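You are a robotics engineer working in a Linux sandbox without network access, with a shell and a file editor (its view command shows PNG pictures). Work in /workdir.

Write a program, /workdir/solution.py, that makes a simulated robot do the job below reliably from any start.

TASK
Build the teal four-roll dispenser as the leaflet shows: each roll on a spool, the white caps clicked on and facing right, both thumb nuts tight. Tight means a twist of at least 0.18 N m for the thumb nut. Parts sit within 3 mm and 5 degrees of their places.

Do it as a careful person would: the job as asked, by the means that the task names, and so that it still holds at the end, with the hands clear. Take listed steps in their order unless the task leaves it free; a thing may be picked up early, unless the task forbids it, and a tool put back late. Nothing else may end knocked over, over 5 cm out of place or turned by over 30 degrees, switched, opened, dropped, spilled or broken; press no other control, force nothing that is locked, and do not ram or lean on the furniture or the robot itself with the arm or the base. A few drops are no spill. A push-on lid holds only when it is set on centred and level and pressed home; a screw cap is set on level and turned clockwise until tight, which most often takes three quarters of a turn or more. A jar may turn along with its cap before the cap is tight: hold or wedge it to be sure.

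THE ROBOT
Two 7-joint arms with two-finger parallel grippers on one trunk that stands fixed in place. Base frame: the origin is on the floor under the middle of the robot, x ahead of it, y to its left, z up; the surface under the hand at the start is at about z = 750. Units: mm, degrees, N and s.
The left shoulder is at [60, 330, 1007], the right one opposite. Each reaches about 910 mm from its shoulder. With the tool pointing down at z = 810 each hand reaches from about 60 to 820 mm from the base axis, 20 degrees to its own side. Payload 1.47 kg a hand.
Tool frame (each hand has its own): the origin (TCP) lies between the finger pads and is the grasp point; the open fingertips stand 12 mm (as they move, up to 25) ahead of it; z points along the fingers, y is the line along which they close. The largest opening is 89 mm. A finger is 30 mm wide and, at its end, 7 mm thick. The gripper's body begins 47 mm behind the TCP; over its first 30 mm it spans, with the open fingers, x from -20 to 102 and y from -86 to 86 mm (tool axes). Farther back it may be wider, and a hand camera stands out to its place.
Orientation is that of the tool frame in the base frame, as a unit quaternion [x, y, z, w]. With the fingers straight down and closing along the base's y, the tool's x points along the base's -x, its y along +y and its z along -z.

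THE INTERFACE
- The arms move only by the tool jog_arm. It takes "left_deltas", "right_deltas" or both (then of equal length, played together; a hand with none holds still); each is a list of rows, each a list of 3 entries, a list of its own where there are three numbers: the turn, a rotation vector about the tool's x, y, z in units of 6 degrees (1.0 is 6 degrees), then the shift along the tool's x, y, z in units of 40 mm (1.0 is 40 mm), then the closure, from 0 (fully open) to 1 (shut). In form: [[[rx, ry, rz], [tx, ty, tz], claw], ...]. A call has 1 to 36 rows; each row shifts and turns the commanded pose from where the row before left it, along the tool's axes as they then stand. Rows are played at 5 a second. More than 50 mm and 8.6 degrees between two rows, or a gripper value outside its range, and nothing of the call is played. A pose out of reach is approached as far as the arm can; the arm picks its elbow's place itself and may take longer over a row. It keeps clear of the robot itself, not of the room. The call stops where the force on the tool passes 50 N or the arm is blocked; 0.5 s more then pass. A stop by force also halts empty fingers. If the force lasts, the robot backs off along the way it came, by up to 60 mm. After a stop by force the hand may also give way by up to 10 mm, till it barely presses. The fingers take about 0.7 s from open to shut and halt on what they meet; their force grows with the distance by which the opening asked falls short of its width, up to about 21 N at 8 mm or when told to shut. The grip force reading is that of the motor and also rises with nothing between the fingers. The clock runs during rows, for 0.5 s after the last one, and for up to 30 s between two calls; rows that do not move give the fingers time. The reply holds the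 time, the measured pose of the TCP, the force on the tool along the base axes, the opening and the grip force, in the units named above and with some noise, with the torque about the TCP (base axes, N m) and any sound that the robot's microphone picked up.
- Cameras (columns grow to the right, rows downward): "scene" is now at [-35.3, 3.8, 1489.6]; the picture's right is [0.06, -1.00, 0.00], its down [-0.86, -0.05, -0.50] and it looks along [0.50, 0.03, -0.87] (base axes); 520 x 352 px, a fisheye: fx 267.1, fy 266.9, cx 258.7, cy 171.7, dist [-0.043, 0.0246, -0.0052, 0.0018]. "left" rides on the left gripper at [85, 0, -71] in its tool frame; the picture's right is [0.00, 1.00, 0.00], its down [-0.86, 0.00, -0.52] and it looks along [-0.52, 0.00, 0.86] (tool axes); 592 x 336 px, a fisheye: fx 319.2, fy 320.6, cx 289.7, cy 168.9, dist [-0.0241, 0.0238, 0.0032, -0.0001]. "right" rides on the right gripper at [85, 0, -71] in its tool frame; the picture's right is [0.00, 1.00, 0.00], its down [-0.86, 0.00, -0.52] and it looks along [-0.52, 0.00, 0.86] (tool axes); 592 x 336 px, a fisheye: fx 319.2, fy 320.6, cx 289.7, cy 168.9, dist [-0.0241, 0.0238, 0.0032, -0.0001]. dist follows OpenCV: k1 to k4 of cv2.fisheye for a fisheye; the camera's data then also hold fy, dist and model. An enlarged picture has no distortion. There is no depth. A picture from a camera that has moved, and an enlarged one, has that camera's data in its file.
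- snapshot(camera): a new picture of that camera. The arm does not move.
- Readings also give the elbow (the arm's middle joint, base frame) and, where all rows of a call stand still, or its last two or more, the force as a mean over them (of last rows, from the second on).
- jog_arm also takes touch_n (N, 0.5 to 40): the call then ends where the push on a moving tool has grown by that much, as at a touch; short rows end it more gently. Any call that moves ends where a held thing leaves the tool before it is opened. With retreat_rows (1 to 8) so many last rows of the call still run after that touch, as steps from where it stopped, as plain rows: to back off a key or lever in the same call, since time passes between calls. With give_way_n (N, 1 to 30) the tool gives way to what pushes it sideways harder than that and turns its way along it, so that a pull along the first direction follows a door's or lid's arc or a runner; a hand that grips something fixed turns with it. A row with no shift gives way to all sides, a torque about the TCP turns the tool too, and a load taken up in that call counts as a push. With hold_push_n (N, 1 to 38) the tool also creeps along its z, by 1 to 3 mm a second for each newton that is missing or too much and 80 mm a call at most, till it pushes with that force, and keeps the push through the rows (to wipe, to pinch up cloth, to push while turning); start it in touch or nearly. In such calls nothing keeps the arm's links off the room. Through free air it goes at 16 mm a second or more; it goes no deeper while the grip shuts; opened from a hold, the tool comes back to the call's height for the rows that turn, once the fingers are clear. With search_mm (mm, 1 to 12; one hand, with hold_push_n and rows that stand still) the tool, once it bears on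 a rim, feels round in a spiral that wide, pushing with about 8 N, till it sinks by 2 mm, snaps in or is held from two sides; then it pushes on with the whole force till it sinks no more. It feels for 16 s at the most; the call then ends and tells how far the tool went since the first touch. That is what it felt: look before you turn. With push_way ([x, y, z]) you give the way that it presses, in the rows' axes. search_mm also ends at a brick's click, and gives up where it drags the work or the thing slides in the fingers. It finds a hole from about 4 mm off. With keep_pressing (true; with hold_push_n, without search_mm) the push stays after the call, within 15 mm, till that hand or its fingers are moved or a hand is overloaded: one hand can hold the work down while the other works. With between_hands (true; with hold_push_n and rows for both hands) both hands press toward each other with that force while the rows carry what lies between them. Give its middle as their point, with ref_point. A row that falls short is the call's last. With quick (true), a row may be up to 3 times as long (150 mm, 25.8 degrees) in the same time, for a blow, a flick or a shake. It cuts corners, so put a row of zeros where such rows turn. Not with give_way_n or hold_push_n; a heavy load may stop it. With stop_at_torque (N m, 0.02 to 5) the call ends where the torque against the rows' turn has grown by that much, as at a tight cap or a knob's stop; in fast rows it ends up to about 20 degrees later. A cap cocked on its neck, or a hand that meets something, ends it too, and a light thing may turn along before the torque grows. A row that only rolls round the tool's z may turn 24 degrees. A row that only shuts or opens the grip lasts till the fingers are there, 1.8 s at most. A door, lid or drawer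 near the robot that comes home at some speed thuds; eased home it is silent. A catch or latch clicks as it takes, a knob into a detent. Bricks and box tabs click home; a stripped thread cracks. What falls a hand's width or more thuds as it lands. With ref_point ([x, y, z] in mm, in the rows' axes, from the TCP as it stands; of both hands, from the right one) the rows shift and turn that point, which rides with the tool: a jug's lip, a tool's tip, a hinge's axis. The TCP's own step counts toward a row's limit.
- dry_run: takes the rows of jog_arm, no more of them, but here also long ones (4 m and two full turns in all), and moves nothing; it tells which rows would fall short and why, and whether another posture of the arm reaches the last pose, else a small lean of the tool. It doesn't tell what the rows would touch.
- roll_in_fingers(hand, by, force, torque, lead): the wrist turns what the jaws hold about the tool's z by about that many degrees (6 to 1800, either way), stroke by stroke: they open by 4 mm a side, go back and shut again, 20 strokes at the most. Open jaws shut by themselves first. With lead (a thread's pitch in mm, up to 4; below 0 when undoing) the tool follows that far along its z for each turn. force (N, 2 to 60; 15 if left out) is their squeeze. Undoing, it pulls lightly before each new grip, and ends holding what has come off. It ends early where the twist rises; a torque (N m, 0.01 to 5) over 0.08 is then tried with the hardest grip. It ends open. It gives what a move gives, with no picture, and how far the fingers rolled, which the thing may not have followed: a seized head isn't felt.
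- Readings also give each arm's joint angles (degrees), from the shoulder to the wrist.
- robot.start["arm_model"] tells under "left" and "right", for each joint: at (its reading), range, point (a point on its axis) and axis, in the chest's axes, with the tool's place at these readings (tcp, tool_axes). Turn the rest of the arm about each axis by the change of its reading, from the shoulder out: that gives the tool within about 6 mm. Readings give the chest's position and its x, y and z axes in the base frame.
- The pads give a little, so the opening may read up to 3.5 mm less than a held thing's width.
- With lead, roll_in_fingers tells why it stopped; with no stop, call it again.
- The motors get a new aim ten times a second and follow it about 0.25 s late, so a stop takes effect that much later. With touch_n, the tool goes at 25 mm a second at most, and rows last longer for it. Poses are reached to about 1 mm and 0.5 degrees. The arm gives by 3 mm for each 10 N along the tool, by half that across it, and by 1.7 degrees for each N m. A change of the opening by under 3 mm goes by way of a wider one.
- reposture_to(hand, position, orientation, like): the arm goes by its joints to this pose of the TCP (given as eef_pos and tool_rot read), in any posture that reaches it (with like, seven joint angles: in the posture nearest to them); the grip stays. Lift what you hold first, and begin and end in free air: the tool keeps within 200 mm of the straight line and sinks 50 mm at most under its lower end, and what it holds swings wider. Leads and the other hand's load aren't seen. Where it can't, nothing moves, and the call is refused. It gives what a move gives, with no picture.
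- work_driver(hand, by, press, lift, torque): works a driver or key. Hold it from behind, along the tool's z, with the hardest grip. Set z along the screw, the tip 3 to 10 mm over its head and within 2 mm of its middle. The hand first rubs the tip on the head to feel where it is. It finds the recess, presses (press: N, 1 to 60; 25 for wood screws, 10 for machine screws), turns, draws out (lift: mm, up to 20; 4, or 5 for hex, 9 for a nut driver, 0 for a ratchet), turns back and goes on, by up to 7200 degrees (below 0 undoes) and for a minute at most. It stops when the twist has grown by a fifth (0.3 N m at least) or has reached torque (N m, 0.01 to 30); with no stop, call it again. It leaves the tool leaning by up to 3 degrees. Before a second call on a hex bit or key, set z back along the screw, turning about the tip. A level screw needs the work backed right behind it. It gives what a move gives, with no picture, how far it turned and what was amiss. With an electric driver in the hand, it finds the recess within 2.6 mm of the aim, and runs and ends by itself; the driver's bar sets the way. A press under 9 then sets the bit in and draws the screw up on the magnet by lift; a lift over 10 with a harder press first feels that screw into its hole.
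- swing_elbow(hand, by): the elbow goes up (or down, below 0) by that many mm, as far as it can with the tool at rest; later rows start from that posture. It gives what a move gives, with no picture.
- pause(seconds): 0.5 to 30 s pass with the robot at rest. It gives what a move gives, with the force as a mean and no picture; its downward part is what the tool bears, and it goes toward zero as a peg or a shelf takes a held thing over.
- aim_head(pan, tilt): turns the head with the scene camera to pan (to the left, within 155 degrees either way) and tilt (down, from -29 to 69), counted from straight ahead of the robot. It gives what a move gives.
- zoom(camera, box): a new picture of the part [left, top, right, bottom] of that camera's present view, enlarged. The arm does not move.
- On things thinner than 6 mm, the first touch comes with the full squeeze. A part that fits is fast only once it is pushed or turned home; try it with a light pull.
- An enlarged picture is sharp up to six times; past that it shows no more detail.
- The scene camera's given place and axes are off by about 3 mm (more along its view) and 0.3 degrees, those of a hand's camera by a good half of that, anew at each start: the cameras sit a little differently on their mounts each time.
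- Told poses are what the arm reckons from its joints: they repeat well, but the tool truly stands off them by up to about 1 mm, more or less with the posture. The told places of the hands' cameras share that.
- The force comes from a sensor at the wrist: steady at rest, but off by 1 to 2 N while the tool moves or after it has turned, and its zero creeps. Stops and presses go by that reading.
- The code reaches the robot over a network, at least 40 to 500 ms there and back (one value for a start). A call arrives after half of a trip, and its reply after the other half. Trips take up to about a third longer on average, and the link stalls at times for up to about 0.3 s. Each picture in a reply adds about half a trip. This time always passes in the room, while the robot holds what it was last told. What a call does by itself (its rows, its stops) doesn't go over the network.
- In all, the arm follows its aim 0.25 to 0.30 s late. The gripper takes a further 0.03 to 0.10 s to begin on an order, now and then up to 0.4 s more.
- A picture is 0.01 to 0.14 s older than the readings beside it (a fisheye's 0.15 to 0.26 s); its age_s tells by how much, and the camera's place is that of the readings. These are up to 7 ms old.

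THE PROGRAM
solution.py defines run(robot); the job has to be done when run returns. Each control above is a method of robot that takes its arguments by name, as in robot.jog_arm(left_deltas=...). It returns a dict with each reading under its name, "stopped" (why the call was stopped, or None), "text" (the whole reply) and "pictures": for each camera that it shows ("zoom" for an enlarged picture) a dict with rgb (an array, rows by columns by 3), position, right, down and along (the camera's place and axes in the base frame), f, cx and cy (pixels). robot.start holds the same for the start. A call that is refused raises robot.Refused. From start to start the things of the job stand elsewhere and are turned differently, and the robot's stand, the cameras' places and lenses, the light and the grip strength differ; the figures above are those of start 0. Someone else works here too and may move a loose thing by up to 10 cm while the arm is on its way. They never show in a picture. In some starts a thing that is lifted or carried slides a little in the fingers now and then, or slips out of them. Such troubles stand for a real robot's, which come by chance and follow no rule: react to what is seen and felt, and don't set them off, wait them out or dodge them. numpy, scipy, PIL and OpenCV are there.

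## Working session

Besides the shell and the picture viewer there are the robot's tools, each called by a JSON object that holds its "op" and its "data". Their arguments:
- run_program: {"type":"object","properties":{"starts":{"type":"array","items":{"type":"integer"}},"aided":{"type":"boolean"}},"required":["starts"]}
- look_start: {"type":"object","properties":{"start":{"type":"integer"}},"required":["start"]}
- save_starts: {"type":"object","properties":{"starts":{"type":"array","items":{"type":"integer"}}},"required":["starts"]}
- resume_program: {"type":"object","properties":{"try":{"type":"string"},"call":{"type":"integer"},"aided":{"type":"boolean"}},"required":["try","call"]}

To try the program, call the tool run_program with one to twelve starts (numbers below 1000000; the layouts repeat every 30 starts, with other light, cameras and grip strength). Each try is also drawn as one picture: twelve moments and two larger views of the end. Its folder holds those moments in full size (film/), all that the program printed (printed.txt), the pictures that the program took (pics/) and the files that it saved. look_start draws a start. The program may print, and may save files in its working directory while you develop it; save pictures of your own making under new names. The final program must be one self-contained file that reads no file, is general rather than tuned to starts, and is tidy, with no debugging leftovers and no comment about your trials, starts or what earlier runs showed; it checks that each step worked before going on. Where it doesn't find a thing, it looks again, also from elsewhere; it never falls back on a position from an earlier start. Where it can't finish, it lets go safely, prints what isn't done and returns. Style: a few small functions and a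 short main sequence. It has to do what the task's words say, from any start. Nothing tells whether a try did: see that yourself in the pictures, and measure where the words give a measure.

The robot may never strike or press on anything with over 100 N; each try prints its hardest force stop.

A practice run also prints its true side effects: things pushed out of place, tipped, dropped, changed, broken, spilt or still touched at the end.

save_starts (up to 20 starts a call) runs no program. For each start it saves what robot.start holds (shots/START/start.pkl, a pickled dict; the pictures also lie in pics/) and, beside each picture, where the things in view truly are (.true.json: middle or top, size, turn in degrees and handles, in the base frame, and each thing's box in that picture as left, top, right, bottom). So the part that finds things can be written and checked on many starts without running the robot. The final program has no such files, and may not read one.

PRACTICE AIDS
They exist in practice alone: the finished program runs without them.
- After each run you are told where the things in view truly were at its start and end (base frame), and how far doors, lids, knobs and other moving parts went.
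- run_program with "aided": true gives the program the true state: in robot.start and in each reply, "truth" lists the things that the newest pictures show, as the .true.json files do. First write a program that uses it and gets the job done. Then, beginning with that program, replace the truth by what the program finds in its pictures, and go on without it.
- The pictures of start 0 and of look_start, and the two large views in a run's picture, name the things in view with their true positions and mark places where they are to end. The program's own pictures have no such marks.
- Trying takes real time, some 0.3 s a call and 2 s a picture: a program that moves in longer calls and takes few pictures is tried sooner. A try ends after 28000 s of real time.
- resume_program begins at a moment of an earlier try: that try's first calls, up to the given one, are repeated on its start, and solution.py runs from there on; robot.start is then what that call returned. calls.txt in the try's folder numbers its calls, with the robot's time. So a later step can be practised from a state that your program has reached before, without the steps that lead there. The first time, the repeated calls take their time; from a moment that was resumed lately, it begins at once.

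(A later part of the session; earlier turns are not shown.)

```bash
cd /workdir && ls . src dev runs && wc -l src/* dev/* && cat src/a_geom.py src/b_kit.py
```

```text
.:
dev
pics
runs
shots
solution.py
src
start0

dev:
b.sh
col.py
common.py
ed.py
fing.py
grip.py
kin.py
lib0.py
lib1.py
meas.py
meas2.py
mont.py
ov.py
ov2.py
replay.py
show.py
sv.py
tail.py
tri.py
truths.py
x.sh

runs:
002_start1
004_start0
005_start0
006_start0
007_start0
008_start0
009_start9
010_start6
011_start0
011_start12
011_start14
011_start17
011_start2
011_start20
011_start22
011_start25
011_start28
011_start29
011_start8
011_start9
012_start0
013_start0
014_start0
015_start0
016_start0
017_start0
018_start0
019_start0
020_start0
021_start0
022_start0
023_start0
024_start0

src:
a_geom.py
b_kit.py
c_vision.py
d_arm.py
e_bench.py
f_job.py
  144 src/a_geom.py
  161 src/b_kit.py
  180 src/c_vision.py
  165 src/d_arm.py
  253 src/e_bench.py
   99 src/f_job.py
    1 dev/b.sh
   13 dev/col.py
   19 dev/common.py
    8 dev/ed.py
   27 dev/fing.py
   15 dev/grip.py
   33 dev/kin.py
   65 dev/lib0.py
   53 dev/lib1.py
   86 dev/meas.py
   23 dev/meas2.py
   13 dev/mont.py
    9 dev/ov.py
    8 dev/ov2.py
    7 dev/replay.py
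   15 dev/show.py
   28 dev/sv.py
   69 dev/tail.py
   41 dev/tri.py
   11 dev/truths.py
    1 dev/x.sh
 1547 total
"""Builds the four-roll tape dispenser.

The head camera finds the kit by matching models of its parts to the picture. A hand camera looks again
before each grasp, lines the held part up with its seat and checks it there. Units: mm, degrees, N.
"""
import itertools
from dataclasses import dataclass, field, replace
from functools import cache, cached_property
from operator import itemgetter

import cv2
import numpy as np
from scipy.spatial import ConvexHull
from scipy.spatial.transform import Rotation

TABLE = 750.0
TRUNK = 150  # the hands stay ahead of this x
X, Y, Z = np.eye(3)
inv, norm, first = np.linalg.inv, np.linalg.norm, itemgetter(0)


class Trouble(Exception):
    """A step did not work."""


# ---------------------------------------------------------------- poses (4 x 4)

def shift(*position):
    pose = np.eye(4)
    pose[:3, 3] = np.ravel(position)
    return pose


def turn(rotvec):
    pose = np.eye(4)
    pose[:3, :3] = cv2.Rodrigues(np.radians(rotvec))[0]
    return pose


def raised(pose, height):
    return shift(height * Z) @ pose


def apply(pose, points):
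    return points @ pose[:3, :3].T + pose[:3, 3]


def nudged(pose, step):
    """The pose shifted by step[:3] and turned about its own origin by step[3:]."""
    return shift(pose[:3, 3] + step[:3]) @ turn(step[3:]) @ shift(-pose[:3, 3]) @ pose


def offset(start, end):
    """The step that nudges one pose into another."""
    rotation = Rotation.from_matrix(end[:3, :3] @ start[:3, :3].T)
    return np.r_[end[:3, 3] - start[:3, 3], rotation.as_rotvec(degrees=True)]


def near(one, other, distance, angle):
    step = offset(one, other)
    return norm(step[:3]) < distance and norm(step[3:]) < angle


def unit(vectors):
    return vectors / (norm(vectors, axis=-1, keepdims=True) + 1e-9)


# ---------------------------------------------------------------- shapes

def box(xs, ys, zs):
    """All points with these coordinates: the corners of a box, or a grid."""
    return np.stack(np.meshgrid(xs, ys, zs, indexing="ij"), -1).reshape(-1, 3).astype(float)


def disc(radius, low, high, x=0, y=0):
    angles = np.linspace(0, 2 * np.pi, 48 if radius > 15 else 24, endpoint=False)
    return np.array([[x + radius * np.cos(a), y + radius * np.sin(a), z] for a in angles for z in (low, high)])


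def hull_edges(hull, spacing):
    """Samples along the edges of a convex hull: point, direction and the two face normals."""
    rows = []
    for face, corner in itertools.product(range(len(hull.simplices)), range(3)):
        other = hull.neighbors[face, corner]
        normals = hull.equations[[face, other], :3]
        if other > face and normals[0] @ normals[1] < 0.9999:
            a, b = hull.points[np.delete(hull.simplices[face], corner)]
            count = max(1, round(norm(b - a) / spacing))
            rows += [[a + (b - a) * (k + 0.5) / count, unit(b - a), *normals] for k in range(count)]
    return np.array(rows)


def within(hulls, points, margin=0):
    inside = np.zeros(points.shape[:-1], bool)
    for planes in hulls:
        inside |= (points @ planes[:, :-1].T + planes[:, -1]).max(-1) < margin
    return inside


class Shape:
    """Convex solids less convex holes."""

    def __init__(self, solids, holes=(), spacing=2.0):
        hulls = [ConvexHull(corners) for corners in (*solids, *holes)]
        planes = [np.unique(hull.equations.round(5), axis=0) for hull in hulls]
        self.solids, self.holes = planes[:len(solids)], planes[len(solids):]
        corners = np.vstack(solids)
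        self.radius = norm(corners, axis=1).max()

        edges = np.vstack([hull_edges(hull, spacing) for hull in hulls])
        point, along, normal = edges[:, None, 0], edges[:, None, 1], edges[:, None, 2]
        angle = np.radians(np.arange(5, 360, 10))[:, None]
        filled = self.contains(point + 0.2 * (np.cos(angle) * normal + np.sin(angle) * np.cross(along, normal)))
        outside = filled.any(1) & ~filled.all(1)
        self.edges, self.sharp = edges[outside], abs(filled[outside].mean(1) - 0.5) > 0.09

        spans = zip(corners.min(0) + 0.5, corners.max(0) - 0.5)
        grid = box(*(np.linspace(low, high, 2 + int((high - low) / spacing / 3)) for low, high in spans))
        self.inside = grid[self.contains(grid)]
        cloud = np.vstack([self.edges[self.sharp, 0], self.edges[:, 0], self.inside])
        self.cloud = cloud[np.unique(cloud // (2 * spacing), axis=0, return_index=True)[1]]

    def contains(self, points):
        return within(self.solids, points) & ~within(self.holes, points)

    def hides(self, points, eye):
        """Which of the points the shape hides from the eye."""
        hidden = np.zeros(len(points), bool)
        for planes in self.solids:
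            height = points @ planes[:, :3].T + planes[:, 3] + 0.1
            rate = (eye - points) @ planes[:, :3].T + 1e-9
            enter = np.where(rate < 0, -height / rate, 0).max(1).clip(0)
            leave = np.where(rate > 0, -height / rate, 1).min(1).clip(None, 1)
            hit = leave > enter
            share = (enter + (leave - enter) * np.arange(1, 8)[:, None] / 8)[:, hit, None]
            hidden[hit] |= ~within(self.holes, points[hit] + share * (eye - points[hit])).all(0)
        return hidden

    def outline(self, eye):
        """Points and directions of the creases and of the silhouette."""
        facing = np.einsum("nk,njk->nj", eye - self.edges[:, 0], self.edges[:, 2:]) > 0
        return self.edges[self.sharp | (facing[:, 0] != facing[:, 1]), :2]


# ---------------------------------------------------------------- the kit

LEVEL = (20, 20, 0.6, 0.1, 0.1, 20)  # how far a pose may be off: along x, y, z and about them
LOOSE = (20, 20, 3, 6, 6, 20)
HELD = (10, 10, 1.5, 3, 3, 15)  # with the fingers closing along z


def fingertip(opening):
    """How far the fingertips stand ahead of the TCP."""
    return np.sqrt(55 ** 2 - (opening / 2 - 9) ** 2) - 30


@dataclass
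class Grip:
    pose: np.ndarray  # of the tool, in the part's frame
    width: float
    cost: float


def grips(width, height, lowest, pitches, along=0, facing=0, cost=0):
    """Grips across a part at a height, the fingers pitched and reaching down to the lowest height."""
    found = []
    for pitch in pitches:
        aside = 8 * np.clip(pitch / 15, -1, 1)
        slope = np.radians(abs(pitch))
        overlap = np.clip((height - lowest - (16 - abs(aside)) * np.sin(slope)) / np.cos(slope), 1.5, 18)
        pose = turn(facing * Z) @ shift(along, 0, height) @ turn(180 * X) @ turn(pitch * Y)
        found.append(Grip(pose @ shift(aside, 0, overlap - fingertip(width)), width, cost + abs(pitch) / 8))
    return found


@dataclass(eq=False)
class Kind:
    name: str
    shape: Shape
    colour: tuple  # logs of red and blue over green, and of green over the picture's median
    spins: tuple = (0, 180)  # turns about its z that leave it the same
    rests: tuple = ((0 * Y, 0),)  # how it may lie: tilt, and height of its lowest point
    grips: tuple = ()
    entry: float = 0  # how deep it goes into its seat
    drop: float = 0  # how far short of its seat it may be let go
    proud: float = 0  # how far short of its seat it stays until it is fastened

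    @property
    def spread(self):
        return LOOSE if self.grips else LEVEL


def horn(x, foot, shoulder, top):
    """The solid and the notch of a support for the reels."""
    xs = (x - 6.95, x + 6.95)
    solid = np.vstack([box(xs, (-24.9, 24.9), np.unique([foot, shoulder])), box(xs, (-14, 14), top)])
    funnel = np.vstack([box(xs, (-4.8, 4.8), top - 7.5), box(xs, (-7.9, 7.9), top)])
    return [solid], [funnel, box(xs, (-4.8, 4.8), (top - 15.5, top))]


def base_shape():
    solids = [box((-96.8, 96.8), (-38.2, 111.4), (0, 20)), box((-96.8, 96.8), (88.6, 111.4), (20, 55))]
    solids += [disc(2.9, 55, 69, x, 100) for x in (-70, 70)]
    holes = [box((x - 7.4, x + 7.4), (-25.35, 25.35), (6, 20)) for x in (-43, 0, 43)]
    for solid, notch in (horn(x, 20, 20, 67.8) for x in (-86, 86)):
        solids, holes = solids + solid, holes + notch
    return Shape(solids, holes, 3)


def rack_shape(height, radius):
    return Shape([box((-125, 125), (-14, 14), (0, height))], [disc(radius, 4, height, x) for x in RACK_HOLES], 3)


def blade(half, ys, tip):
    """A layer of a finger, with its rounded tip."""
    arc = 2.7 * (1 - np.array([[np.cos(a), np.sin(a)] for a in np.radians([0, 30, 60, 90])]))
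    return np.vstack([box((-half, half), ys, -39)] + [box((x - half, half - x), ys, tip - z) for x, z in arc])


ROUND = tuple(range(0, 360, 15))
RACK_HOLES = (-105, -35, 35, 105)
WOOD = (0.2, -0.42, 0.2)
BASE = Kind("base", base_shape(), (-0.6, 0.05, -0.1), spins=(0,))
LEAFLET = Kind("leaflet", Shape([box((-214, 214), (-152, 152), (-1, 1))], spacing=6), (0, -0.03, 0.7),
               spins=(0,), rests=((60 * X, 0),))
SPOOL_RACK = Kind("spool rack", rack_shape(12, 4.5), WOOD)
CAP_RACK = Kind("cap rack", rack_shape(15, 6.6), WOOD)
SUPPORT_RACK = Kind("support rack", Shape([box((-60, 60), (-35, 35), (0, 11.8))],
                                          [box((x - 7.9, x + 7.9), (-26.3, 26.3), (4, 11.8)) for x in (-42, 0, 42)],
                                          3), WOOD)
PLATE_STAND = Kind("plate stand", Shape([box((x - 5, x + 5), (-25, 25), (0, 12)) for x in (-45, 45)]
                                        + [box((-40, 40), (-25, -15), (0, 4))], spacing=3), WOOD, spins=(0,))
SUPPORT = Kind("support", Shape(*horn(0, -31, -17, 31)), (0, -0.03, -0.1),
               rests=((0 * Y, 4), (90 * Y, 0), (103 * X, 0)), entry=14, drop=5,
               grips=grips(14, 14, -3, (-30, -15, 0, 15, 30), facing=90))
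PLATE = Kind("tear plate", Shape([box((-95, 95), (-12.6, 12.6), (-2, 2))], [disc(3.85, -2, 2, x) for x in (-70, 70)]),
             (0, -0.03, 0.5), rests=((0 * Y, 12),), entry=14, drop=9,
             grips=[grip for x in (0, -12, 12, -24, 24) for grip in grips(24, 0, -7, (0,), x, cost=abs(x) / 6)])
NUT = Kind("thumb nut", Shape([disc(12.8, -5, 5), disc(7, -10, -5)], [disc(3.05, -10, 5)], 1.5), (0.25, -1.1, 0),
           ROUND, ((0 * Y, 0), (90 * Y, 0), (180 * Y, 0)), grips(24.5, 0, -5, (0, 20, 40)), entry=10, drop=7.5, proud=5.5)
SPOOL = Kind("spool", Shape([disc(4, -20, -14), disc(24, -14, -10), disc(18.2, -10, 9.4)], [disc(6.15, -1, 9.4)]),
             (0, -0.03, -0.8), ROUND, ((0 * Y, 6), (19 * Y, 0), (107 * Y, 0), (180 * Y, 0)),
             grips(36.4, 1, -7, (-30, -15, 0, 15, 30, 45)), entry=6, drop=2.5)
CAP = Kind("cap", Shape([disc(6, -11, -2), disc(24, -2, 2), disc(4, 2, 8)]), (0, -0.03, 0.7),
           ROUND, ((0 * Y, 6), (21 * Y, 0), (166 * Y, 0)), grips(48, 0, -4, (-15, 0, 15)), entry=9, drop=6, proud=4)
ROLL = Shape([disc(29, -9.5, 9.5)], [disc(18.7, -9.5, 9.5)])
COLOURS = {"orange": (0.55, -0.9, -0.1), "green": (-0.6, -0.37, 0), "cream": (0.06, -0.2, 0.6), "blue": (-0.4, 0.5, -0.2)}
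ROLLS = [Kind(f"{name} roll", ROLL, colour, ROUND, ((0 * Y, 0), (90 * Y, 0)),
              grips(58, 1, -6.5, (-30, -15, 0, 15, 30, 40, 50, 60)), entry=19.4, drop=8)
         for name, colour in COLOURS.items()]
REELS = [replace(roll, name=roll.name.replace("roll", "reel"), grips=grips(58, -2, -10, (-45, -40)), entry=30, drop=4)
         for roll in ROLLS]
FINGER = Kind("finger", Shape([blade(15, (0, 2), -1), blade(16, (2, 7.2), 0), blade(8, (7.2, 14), -9.5)]), (0, 0, -1.2))


@dataclass(eq=False)
class Thing:
    kind: Kind
    pose: np.ndarray = field(default_factory=lambda: np.eye(4))
    fittings: list = field(default_factory=list)  # the things mounted on it, posed in its frame

    @property
    def place(self):
        return self.pose[:3, 3]

    def at(self, pose):
        return replace(self, pose=pose)

    def pieces(self):
        yield self.kind, self.pose
        for fitting in self.fittings:
            yield from fitting.at(self.pose @ fitting.pose).pieces()

    def cloud(self):
        return np.vstack([apply(pose, kind.shape.cloud) for kind, pose in self.pieces()])

    def resting(self, place):
        """The ways in which the thing may lie at a place, each as a list of its turns."""
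        for tilt, height in self.kind.rests:
            lowest = self.at(turn(tilt)).cloud()[:, 2].min()
            span = 360 if norm(tilt) % 180 else 360 / len(self.kind.spins)
            yield [self.at(shift(*place[:2], TABLE + height - lowest) @ turn(yaw * Z) @ turn(tilt))
                   for yaw in np.arange(0, span, 30 if self.kind.spins == ROUND else 4)]

    def outline(self, eye, others=()):
        """Points and directions of the edges that show from the eye."""
        edges = np.vstack([kind.shape.outline(apply(inv(pose), eye)) @ pose[:3, :3].T + [pose[:3, 3], 0 * Z]
                           for kind, pose in self.pieces()])
        return edges[visible(edges[:, 0], eye, [self, *others])].swapaxes(0, 1)


RACKED_SUPPORTS = Thing(replace(SUPPORT, rests=((0 * Y, 0),)), fittings=[
    Thing(SUPPORT, shift(-42 * X)), Thing(SUPPORT, shift(42 * X)), Thing(SUPPORT_RACK, shift(-35 * Z))])


def visible(points, eye, things):
    shown, rays = np.ones(len(points), bool), unit(points - eye)
    for kind, pose in (piece for thing in things for piece in thing.pieces()):
        sight = pose[:3, 3] - eye
        behind = shown & (sight @ sight - (rays @ sight) ** 2 < kind.shape.radius ** 2)
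        if behind.any():
            shown[behind] = ~kind.shape.hides(apply(inv(pose), points[behind]), apply(inv(pose), eye))
    return shown
```

```bash
cd /workdir && cat src/c_vision.py src/d_arm.py
```

```text
# ---------------------------------------------------------------- seeing

SURE = 0.3  # the least score of a thing that is there


def camera_pose(picture):
    pose = shift(picture["position"])
    pose[:3, :3] = Rotation.from_matrix(np.array([picture[axis] for axis in ("right", "down", "along")]).T).as_matrix()
    return pose


def thinned(rows, count):
    return rows[np.random.default_rng(0).permutation(len(rows))[:count]]


def lattice(radius, spacing):
    span = spacing * np.arange(-(radius // spacing), radius // spacing + 1)
    points = box(span, span, 0)
    return points[norm(points, axis=1) <= radius]


class View:
    """An enlarged picture, and the means to match things to it."""

    def __init__(self, picture, correction):
        self.pose = camera_pose(picture) @ correction
        self.eye = self.pose[:3, 3]
        self.focal = f = picture["f"]
        self.projection = np.array([[f, 0, picture["cx"]], [0, f, picture["cy"]], Z]) @ inv(self.pose)[:3]
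        self.light = cv2.GaussianBlur(16 * np.sqrt(picture["rgb"].astype(np.float32) + 4), (0, 0), 0.8)
        red, green, blue = cv2.split(2 * np.log(self.light))
        self.colours = np.dstack([red - green, blue - green, green - np.median(green)])
        self.edge_field, self.likeness = cache(self.edge_field), cache(self.likeness)

    def correction(self, seen, true):
        """The change to the camera's pose that would show a thing at its true place."""
        return inv(self.pose) @ true.pose @ inv(seen.pose) @ self.pose

    def pixels(self, points):
        scaled = apply(self.projection, points)
        return (scaled[..., :2] / scaled[..., 2:].clip(1)).astype(np.float32)

    def pixel_size(self, place):
        return norm(place - self.eye) / self.focal

    def shows(self, points):
        return (abs(self.pixels(points) - len(self.light) / 2) < len(self.light) / 2 - 5).all(-1)

    def sample(self, image, points, shifts):
        """The image's values at the points: a row for each shift."""
        u, v, w = (np.add.outer(np.float32(shifts @ row[:3]), np.float32(points @ row[:3] + row[3]))
                   for row in self.projection)
        return cv2.remap(image, u / w, v / w, cv2.INTER_LINEAR)

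    def outline(self, thing, others):
        points, directions = thing.outline(self.eye, others)
        return points[self.shows(points)], directions[self.shows(points)]

    def edge_field(self, blur):
        """For each pixel the doubled angle of its edge, as a vector that is up to 1 long."""
        light = cv2.GaussianBlur(self.light, (0, 0), blur)
        dx, dy = (cv2.Sobel(light, -1, *order) / 8 for order in ((1, 0), (0, 1)))
        strength = (dx * dx + dy * dy).sum(2, keepdims=True) + 5 / (1 + blur ** 2)
        return np.float32(np.dstack([(dy * dy - dx * dx).sum(2), (-2 * dx * dy).sum(2)]) / strength)

    def likeness(self, colour):
        red, blue, brightness = cv2.split(self.colours - np.float32(colour))
        hue = np.hypot(red, blue) / np.float32(0.12 + 0.2 * norm(colour[:2]))
        return np.exp(-hue ** 2 / 2 - (brightness ** 2) ** 2)

    @cached_property
    def table(self):
        """A mask of the table top: the hull of the largest wooden patch."""
        _, labels, stats, _ = cv2.connectedComponentsWithStats(cv2.erode(np.uint8(self.likeness(WOOD) > 0.35), None))
        patch = cv2.findNonZero(np.uint8(labels == np.r_[0, stats[1:, cv2.CC_STAT_AREA]].argmax()))
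        return cv2.fillConvexPoly(np.zeros(labels.shape, np.float32), cv2.convexHull(patch), 1)

    def unexplained(self, colour, blur, known):
        """The edges, and the likeness to a colour, of what is on the table besides the known things."""
        red, blue, brightness = cv2.split(self.colours - np.median(self.colours[self.table * self.likeness(WOOD) > 0.35], axis=0))
        bare = np.exp(-(red ** 2 + blue ** 2) / 0.12 ** 2 - (brightness.clip(0) / 0.35) ** 2)
        edged, tinted = self.table.clip(0.7), self.table.clip(0.15) * (1 - bare) ** 2
        for thing in known:
            columns, rows = self.pixels(self.outline(thing, ())[0]).round().astype(int).T
            edged[rows, columns] = 0
            for kind, pose in thing.pieces():
                if kind.colour[:2] == colour[:2] and self.shows(apply(pose, kind.shape.cloud)).any():
                    cv2.fillConvexPoly(tinted, np.int32(cv2.convexHull(self.pixels(apply(pose, kind.shape.cloud)))), 0)
        edged = cv2.erode(edged, None, iterations=round(1 + blur))
        return self.edge_field(blur) * edged[..., None], self.likeness(colour) * tinted

    def scores(self, thing, others, edges, tint, shifts):
        """How well outline and colour agree with the picture, for each shift of the thing."""
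        points, directions = (thinned(rows, 100 if len(shifts) > 1000 else 500) for rows in self.outline(thing, others))
        inside = apply(thing.pose, thinned(thing.kind.shape.inside, 50))
        inside = inside[visible(inside, self.eye, others) & self.shows(inside)]
        if len(points) < 20:
            return np.zeros(len(shifts))
        u, v = unit(self.pixels(points + directions) - self.pixels(points)).T
        doubled = np.c_[u * u - v * v, 2 * u * v]
        weights = 1 - doubled @ doubled.mean(0)  # edges that run across most others count more
        along = self.sample(edges, points, shifts).reshape(len(shifts), -1) @ (doubled * weights[:, None]).ravel()
        alike = self.sample(tint, inside, shifts).mean(1) if len(inside) > 3 else 1
        return along / (weights.sum() + 2) * np.sqrt(np.clip(1.5 * alike, 0, 1))

    def score(self, thing, others, tint=None):
        tint = self.likeness(thing.kind.colour) if tint is None else tint
        return self.scores(thing, others, self.edge_field(0.5), tint, np.zeros((1, 3)))[0]

    def nearest_edges(self, points, directions, reach):
        """For points of an outline: the way across it, how far that way the picture has an edge, and its weight."""
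        across = unit(np.cross(points - self.eye, directions))
        size = apply(inv(self.pose), points)[:, 2, None] / self.focal
        steps = np.arange(-int(2.5 * reach) - 3, int(2.5 * reach) + 4)
        line = points[:, None] + (across * size)[:, None] * steps[:, None]
        profile = sum(cv2.remap(self.light, self.pixels(line + k * (directions * size)[:, None]), None, cv2.INTER_LINEAR)
                      for k in (-1, 1)) / 2
        slope = norm(profile[:, 2:] - profile[:, :-2], axis=2) * self.shows(line[:, 1:-1])
        before, peak, after = slope[:, :-2], slope[:, 1:-1], slope[:, 2:]
        place = steps[2:-2] + (before - after) / 2 / np.minimum(before - 2 * peak + after, -1e-6)
        peak = np.where((peak >= before) & (peak > after) & (peak > 3), peak, 0)
        best = np.arange(len(points)), (peak.clip(0, 30) * np.exp(-(place / reach) ** 2 / 2)).argmax(1)
        weight = peak[best].clip(0, 20) / 20 / (1 + (place[best] / reach / 0.6) ** 2) / (3 * size[:, 0]) ** 2
        return across, place[best] * size[:, 0], weight

    def fit(self, thing, others, spread, axes=np.eye(3)):
        """The thing, moved so that its outline lies on the picture's edges. The spread is along the given axes."""
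        prior = np.kron(np.eye(2), axes) / spread
        prior, start = prior @ prior.T, thing.pose
        for reach in np.geomspace(np.clip(2 / self.pixel_size(thing.place), 3, 8), 1.5, 3):
            edges = [thinned(rows, 500) for rows in self.outline(thing, others)]
            if len(edges[0]) < 20:
                break
            back = inv(thing.pose)
            for _ in range(4):
                moved = thing.pose @ back
                points = apply(moved, edges[0])
                across, distance, weight = self.nearest_edges(points, edges[1] @ moved[:3, :3].T, reach)
                slopes = np.c_[across, np.radians(np.cross(points - thing.place, across))]
                step = np.linalg.solve(slopes.T * weight @ slopes + prior,
                                       slopes.T @ (weight * distance) - prior @ offset(start, thing.pose))
                thing = thing.at(nudged(thing.pose, step))
        return thing

    def search(self, guesses, shifts, fields, others, count, spread, axes=np.eye(3)):
        """The best score and match among guesses at a thing's pose, with all the shifts tried."""
        reach = norm(shifts, axis=1).max()
        scores = np.array([self.scores(guess, others if reach < 20 else (), *fields, shifts) for guess in guesses])
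        matches = []
        for _ in range(count):
            guess, spot = np.unravel_index(scores.argmax(), scores.shape)
            match = self.fit(guesses[guess].at(shift(shifts[spot]) @ guesses[guess].pose), others, spread, axes)
            matches.append((self.score(match, others, fields[1]), match))
            scores[max(guess - 2, 0):guess + 3, norm(shifts - shifts[spot], axis=1) < min(reach / 6, 20)] = -1
        return max(matches, key=first)

    def find(self, thing, others, place, radius):
        """The best score and match for a thing that lies in any way within a radius of a place."""
        kind, size = thing.kind, self.pixel_size(place)
        spacing = max(2, kind.shape.radius / 30, radius / 100)
        edges, tint = self.unexplained(kind.colour, round(spacing / size / 2, 1), others)
        shifts = lattice(radius, spacing)
        if kind.grips:
            inner, outer = (cv2.blur(tint, (int(width / size),) * 2) for width in (45, 110))
            shifts = shifts[np.argsort(self.sample(0.8 * outer - inner, place[None], shifts)[:, 0])[:3000]]
        found = [self.search(guesses, shifts, (edges, tint), others, 6 // len(kind.rests), kind.spread)
                 for guesses in thing.resting(place)]
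        best = max(((score - 0.03 * min(rarity, 2) ** 2, match) for rarity, (score, match) in enumerate(found)), key=first)
        return max(best, self.find(thing, others, best[1].place, 30), key=first) if radius > 30 else best

    def track(self, thing, others, spread, axes=np.eye(3), turns=(0,)):
        """The best score and match for a thing that may have slid a little square to the last of the axes."""
        edges = self.edge_field(round(0.8 / self.pixel_size(thing.place), 1))
        tint = self.likeness(thing.kind.colour).clip(0.4)  # glare may hide the colour
        guesses = [thing.at(nudged(thing.pose, np.r_[0 * Z, angle * axes[:, 2]])) for angle in turns]
        unmoved = self.fit(thing, others, spread, axes)
        return max((self.score(unmoved, others, tint), unmoved),
                   self.search(guesses, lattice(15, 1.5) @ axes.T, (edges, tint), others, 3, spread, axes), key=first)


# ---------------------------------------------------------------- the arms

WIDEST = 89
PARKED = {"left": (0, -10, 0, 110, 0, 80, -70), "right": (12, 0, 0, 55, 0, 80, 0)}  # joint angles out of the head's view
USUAL = {"left": (0, 20, 0, 80, 0, 70, 0), "right": (0, 20, -20, 80, 0, 70, 0)}  # the right elbow leans off the wall


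def gripper_boxes(opening, held):
    """Low and high corners of boxes round a finger, its rib and linkage, body, wrist, camera and load."""
    side, tip = opening / 2, fingertip(opening)
    boxes = [[(-16, side, tip - 40), (16, side + 7.2, tip)], [(-8, side, tip - 45), (8, side + 14, tip - 10)],
             [(-18, 0, -80), (18, side + 32, tip - 42)], [(-18, 0, -80), (18, side + 52, tip - 57)],
             [(-28, 0, -77), (39, 54, -44)], [(-57, 0, -290), (57, 57, -77)], [(0, -16, -100), (108, 16, -64)]]
    return np.float32(boxes + ([[held.cloud().min(0), held.cloud().max(0)]] if held else []))


def corners(boxes):
    return np.vstack([box((low[0], high[0]), (-high[1], high[1]), (low[2], high[2])) for low, high in boxes])


def clearances(boxes, pose, cloud):
    """How far each box, or its mirror image, keeps from the points with the tool at a pose."""
    points = np.float32(apply(inv(pose), cloud)).T.copy()
    points[1] = abs(points[1])
    return np.array([np.maximum(low - points, points - high).max(0).min() for low, high in boxes[..., None]])


def enlarged(robot, camera, share=1.0):
    """A new picture of the square in the middle of a camera's view that takes up a share of its height."""
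    size = np.array(robot.start["pictures"][camera]["rgb"].shape[1::-1])
    square = np.r_[size - share * size[1], size + share * size[1]] / 2
    return robot.zoom(camera=camera, box=square.astype(int).tolist())["pictures"]["zoom"]


class Arm:
    def __init__(self, robot, side):
        self.robot, self.side = robot, side
        self.model = {name: np.array(values) for name, values in robot.start["arm_model"][side].items()}
        self.chest = shift(robot.start["chest position"])
        self.held = None  # the thing in the fingers, posed in the tool's frame
        self.read(robot.start)
        self.aim, self.opening = self.pose, WIDEST  # as last commanded
        self.mount = inv(self.pose) @ camera_pose(robot.start["pictures"][side])
        self.correction = np.eye(4)

    def read(self, reply):
        self.pose = shift(reply[f"{self.side}_eef_pos"])
        self.pose[:3, :3] = Rotation.from_quat(reply[f"{self.side}_tool_rot"]).as_matrix()
        self.joints, self.width = np.array(reply[f"{self.side}_joint angles"]), reply[f"{self.side}_grip_width"]
        if reply["stopped"]:
            self.aim = self.pose
        if self.held and self.width < 8:
            self.held = None
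            raise Trouble("it slipped out of the fingers")
        return reply

    def forward(self, joints):
        """The tool's poses for rows of joint angles, and how they change with each angle."""
        poses, axes, pivots = np.tile(self.chest, (len(joints), 1, 1)), [], []
        for axis, point, angles in zip(self.model["axis"], self.model["point"], (joints - self.model["at"]).T):
            axes.append(poses[:, :3, :3] @ axis)
            pivots.append(poses[:, :3] @ np.r_[point, 1])
            poses[:, :3, :3] @= Rotation.from_rotvec(np.outer(angles, axis), degrees=True).as_matrix()
            poses[:, :3, 3] = pivots[-1] - poses[:, :3, :3] @ point
        poses = poses @ shift(self.model["tcp"])
        poses[:, :3, :3] @= self.model["tool_axes"].T
        return poses, np.dstack([np.radians(np.cross(axes, poses[:, :3, 3] - pivots)), axes]).transpose(1, 0, 2)

    def solve(self, goals, likes=None):
        """Joint angles for tool poses, how far the tool has to lean to get there, and the poses with that lean."""
        if likes is None:
            way = goals[:, :3, 3] - 250 * goals[:, :3, 2] - self.model["point"][0]
            likes = USUAL[self.side] - np.outer(np.degrees(np.arctan2(way[:, 1], way[:, 0])), np.eye(7)[0])
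        low, high = self.model["range"].T + [(8, 8, 8, 45, 8, 8, -999), (-8, -8, -8, -25, -8, -8, 999)]
        joints, weights = likes, np.repeat([1, 0.5], 3)
        bias = np.array([0, 0, 1e-3, 0, 5e-5, 0, 0])
        for _ in range(30):
            poses, slopes = self.forward(joints)
            lean = Rotation.from_matrix(goals[:, :3, :3] @ poses[:, :3, :3].swapaxes(1, 2)).as_rotvec(degrees=True)
            miss = np.c_[goals[:, :3, 3] - poses[:, :3, 3], lean]
            beyond = joints.clip(low, high) - joints
            stiffness = np.eye(7) * (0.005 + bias + 10 * (beyond != 0))[:, None]
            pull = np.einsum("njk,nk->nj", slopes, miss * weights ** 2) + bias * (likes - joints) + 10 * beyond
            step = np.linalg.solve(slopes * weights ** 2 @ slopes.swapaxes(1, 2) + stiffness, pull[..., None])[..., 0]
            joints = joints + step / (abs(step).max(1, keepdims=True) / 30).clip(1)
        joints[:, 6] = (joints[:, 6] + 180) % 360 - 180
        poses[:, :3, 3], leans = goals[:, :3, 3], norm(miss, axis=1)
        return joints, leans, np.where(leans[:, None, None] < 0.5, goals, poses)

    def posture(self, goal, like=None):
        """Goes by the joints to a pose close by."""
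        joints, _, poses = self.solve(goal[None], (self.joints if like is None else like)[None])
        self.aim = poses[0]
        reply = self.read(self.robot.reposture_to(
            hand=self.side, position=goal[:3, 3].tolist(), like=joints[0].tolist(),
            orientation=Rotation.from_matrix(self.aim[:3, :3]).as_quat().tolist()))
        if reply["stopped"]:
            raise Trouble(reply["stopped"])

    def travel(self, goal, cloud, joints=None):
        """Goes to a pose at the lowest level at which hand and load clear the points."""
        joints = self.solve(goal[None])[0][0] if joints is None else joints
        legs = 1 + int(max(norm(offset(self.pose, goal)[:3]) / 130, abs(joints - self.joints)[:6].max() / 35))
        postures = np.linspace(self.joints, joints, 12 * legs + 1)
        line = np.linspace(self.pose[:3, 3], goal[:3, 3], len(postures))
        poses, boxes = self.forward(postures)[0], gripper_boxes(self.width, self.held)
        for level in np.arange(line[:, 2].min(), TABLE + 400, 15):
            poses[:, :3, 3] = np.maximum(line, (-np.inf, -np.inf, level))
            if all(apply(pose, corners(boxes))[:, 2].min() > TABLE + 15 and clearances(boxes, pose, cloud).min() > 12
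                   for pose in poses):
                break
        for pose, like in zip(poses[::12], postures[::12]):
            if not near(pose, self.pose, 5, 5) and not near(pose, goal, 5, 15):
                self.posture(pose, like)
        self.posture(goal, joints)

    def park(self, cloud):
        joints = np.array(PARKED[self.side], float)
        if norm(joints - self.joints) > 15:
            self.travel(self.forward(joints[None])[0][0], cloud, joints)

    def jog(self, goal, pace=15, rest=0, **options):
        """Goes straight to a pose, by the pace in each row, and rests for some rows."""
        step = offset(self.aim, goal)
        count = 1 + int(max(norm(step[:3]) / pace, norm(step[3:]) / 8))
        poses = [nudged(self.aim, share * step) for share in np.linspace(0, 1, min(count, 30) + 1)] + [goal] * rest
        steps = [offset(np.eye(4), inv(before) @ after) for before, after in zip(poses, poses[1:])]
        rows = [[(step[3:] / 6).tolist(), (step[:3] / 40).tolist(), 1 - self.opening / WIDEST] for step in steps]
        self.aim = goal
        return self.read(self.robot.jog_arm(**{f"{self.side}_deltas": rows}, **options))

    def grip(self, opening):
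        self.opening = min(opening, WIDEST)
        self.jog(self.aim, rest=1)

    def press(self, force, **options):
        self.jog(self.aim, rest=7, hold_push_n=force, push_way=(-self.aim[2, :3]).tolist(), **options)
        self.aim = self.pose

    def rise(self, height):
        """Goes straight up. Pressed fingertips coming free can end the move once."""
        goal = raised(self.aim, height)
        if self.jog(goal)["stopped"]:
            self.jog(goal)

    def fingers(self):
        finger = shift(0, self.width / 2, fingertip(self.width))
        return Thing(FINGER, self.pose @ finger, [Thing(FINGER, inv(finger) @ turn(180 * Z) @ finger)])

    def look(self):
        self.read(self.robot.pause(seconds=0.6))
        picture = enlarged(self.robot, self.side)
        self.pose = camera_pose(picture) @ inv(self.mount)
        return View(picture, self.correction)

    def calibrate(self):
        """Finds how the hand's camera really sits, from the sight of the fingers."""
        self.grip(50)
        view = self.look()
        seen = fingers = self.fingers()
        for _ in range(2):
            seen = view.track(seen, (), (3, 3, 3, 0.02, 0.02, 0.02), view.pose[:3, :3])[1]
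        self.correction = view.correction(seen, fingers)
```

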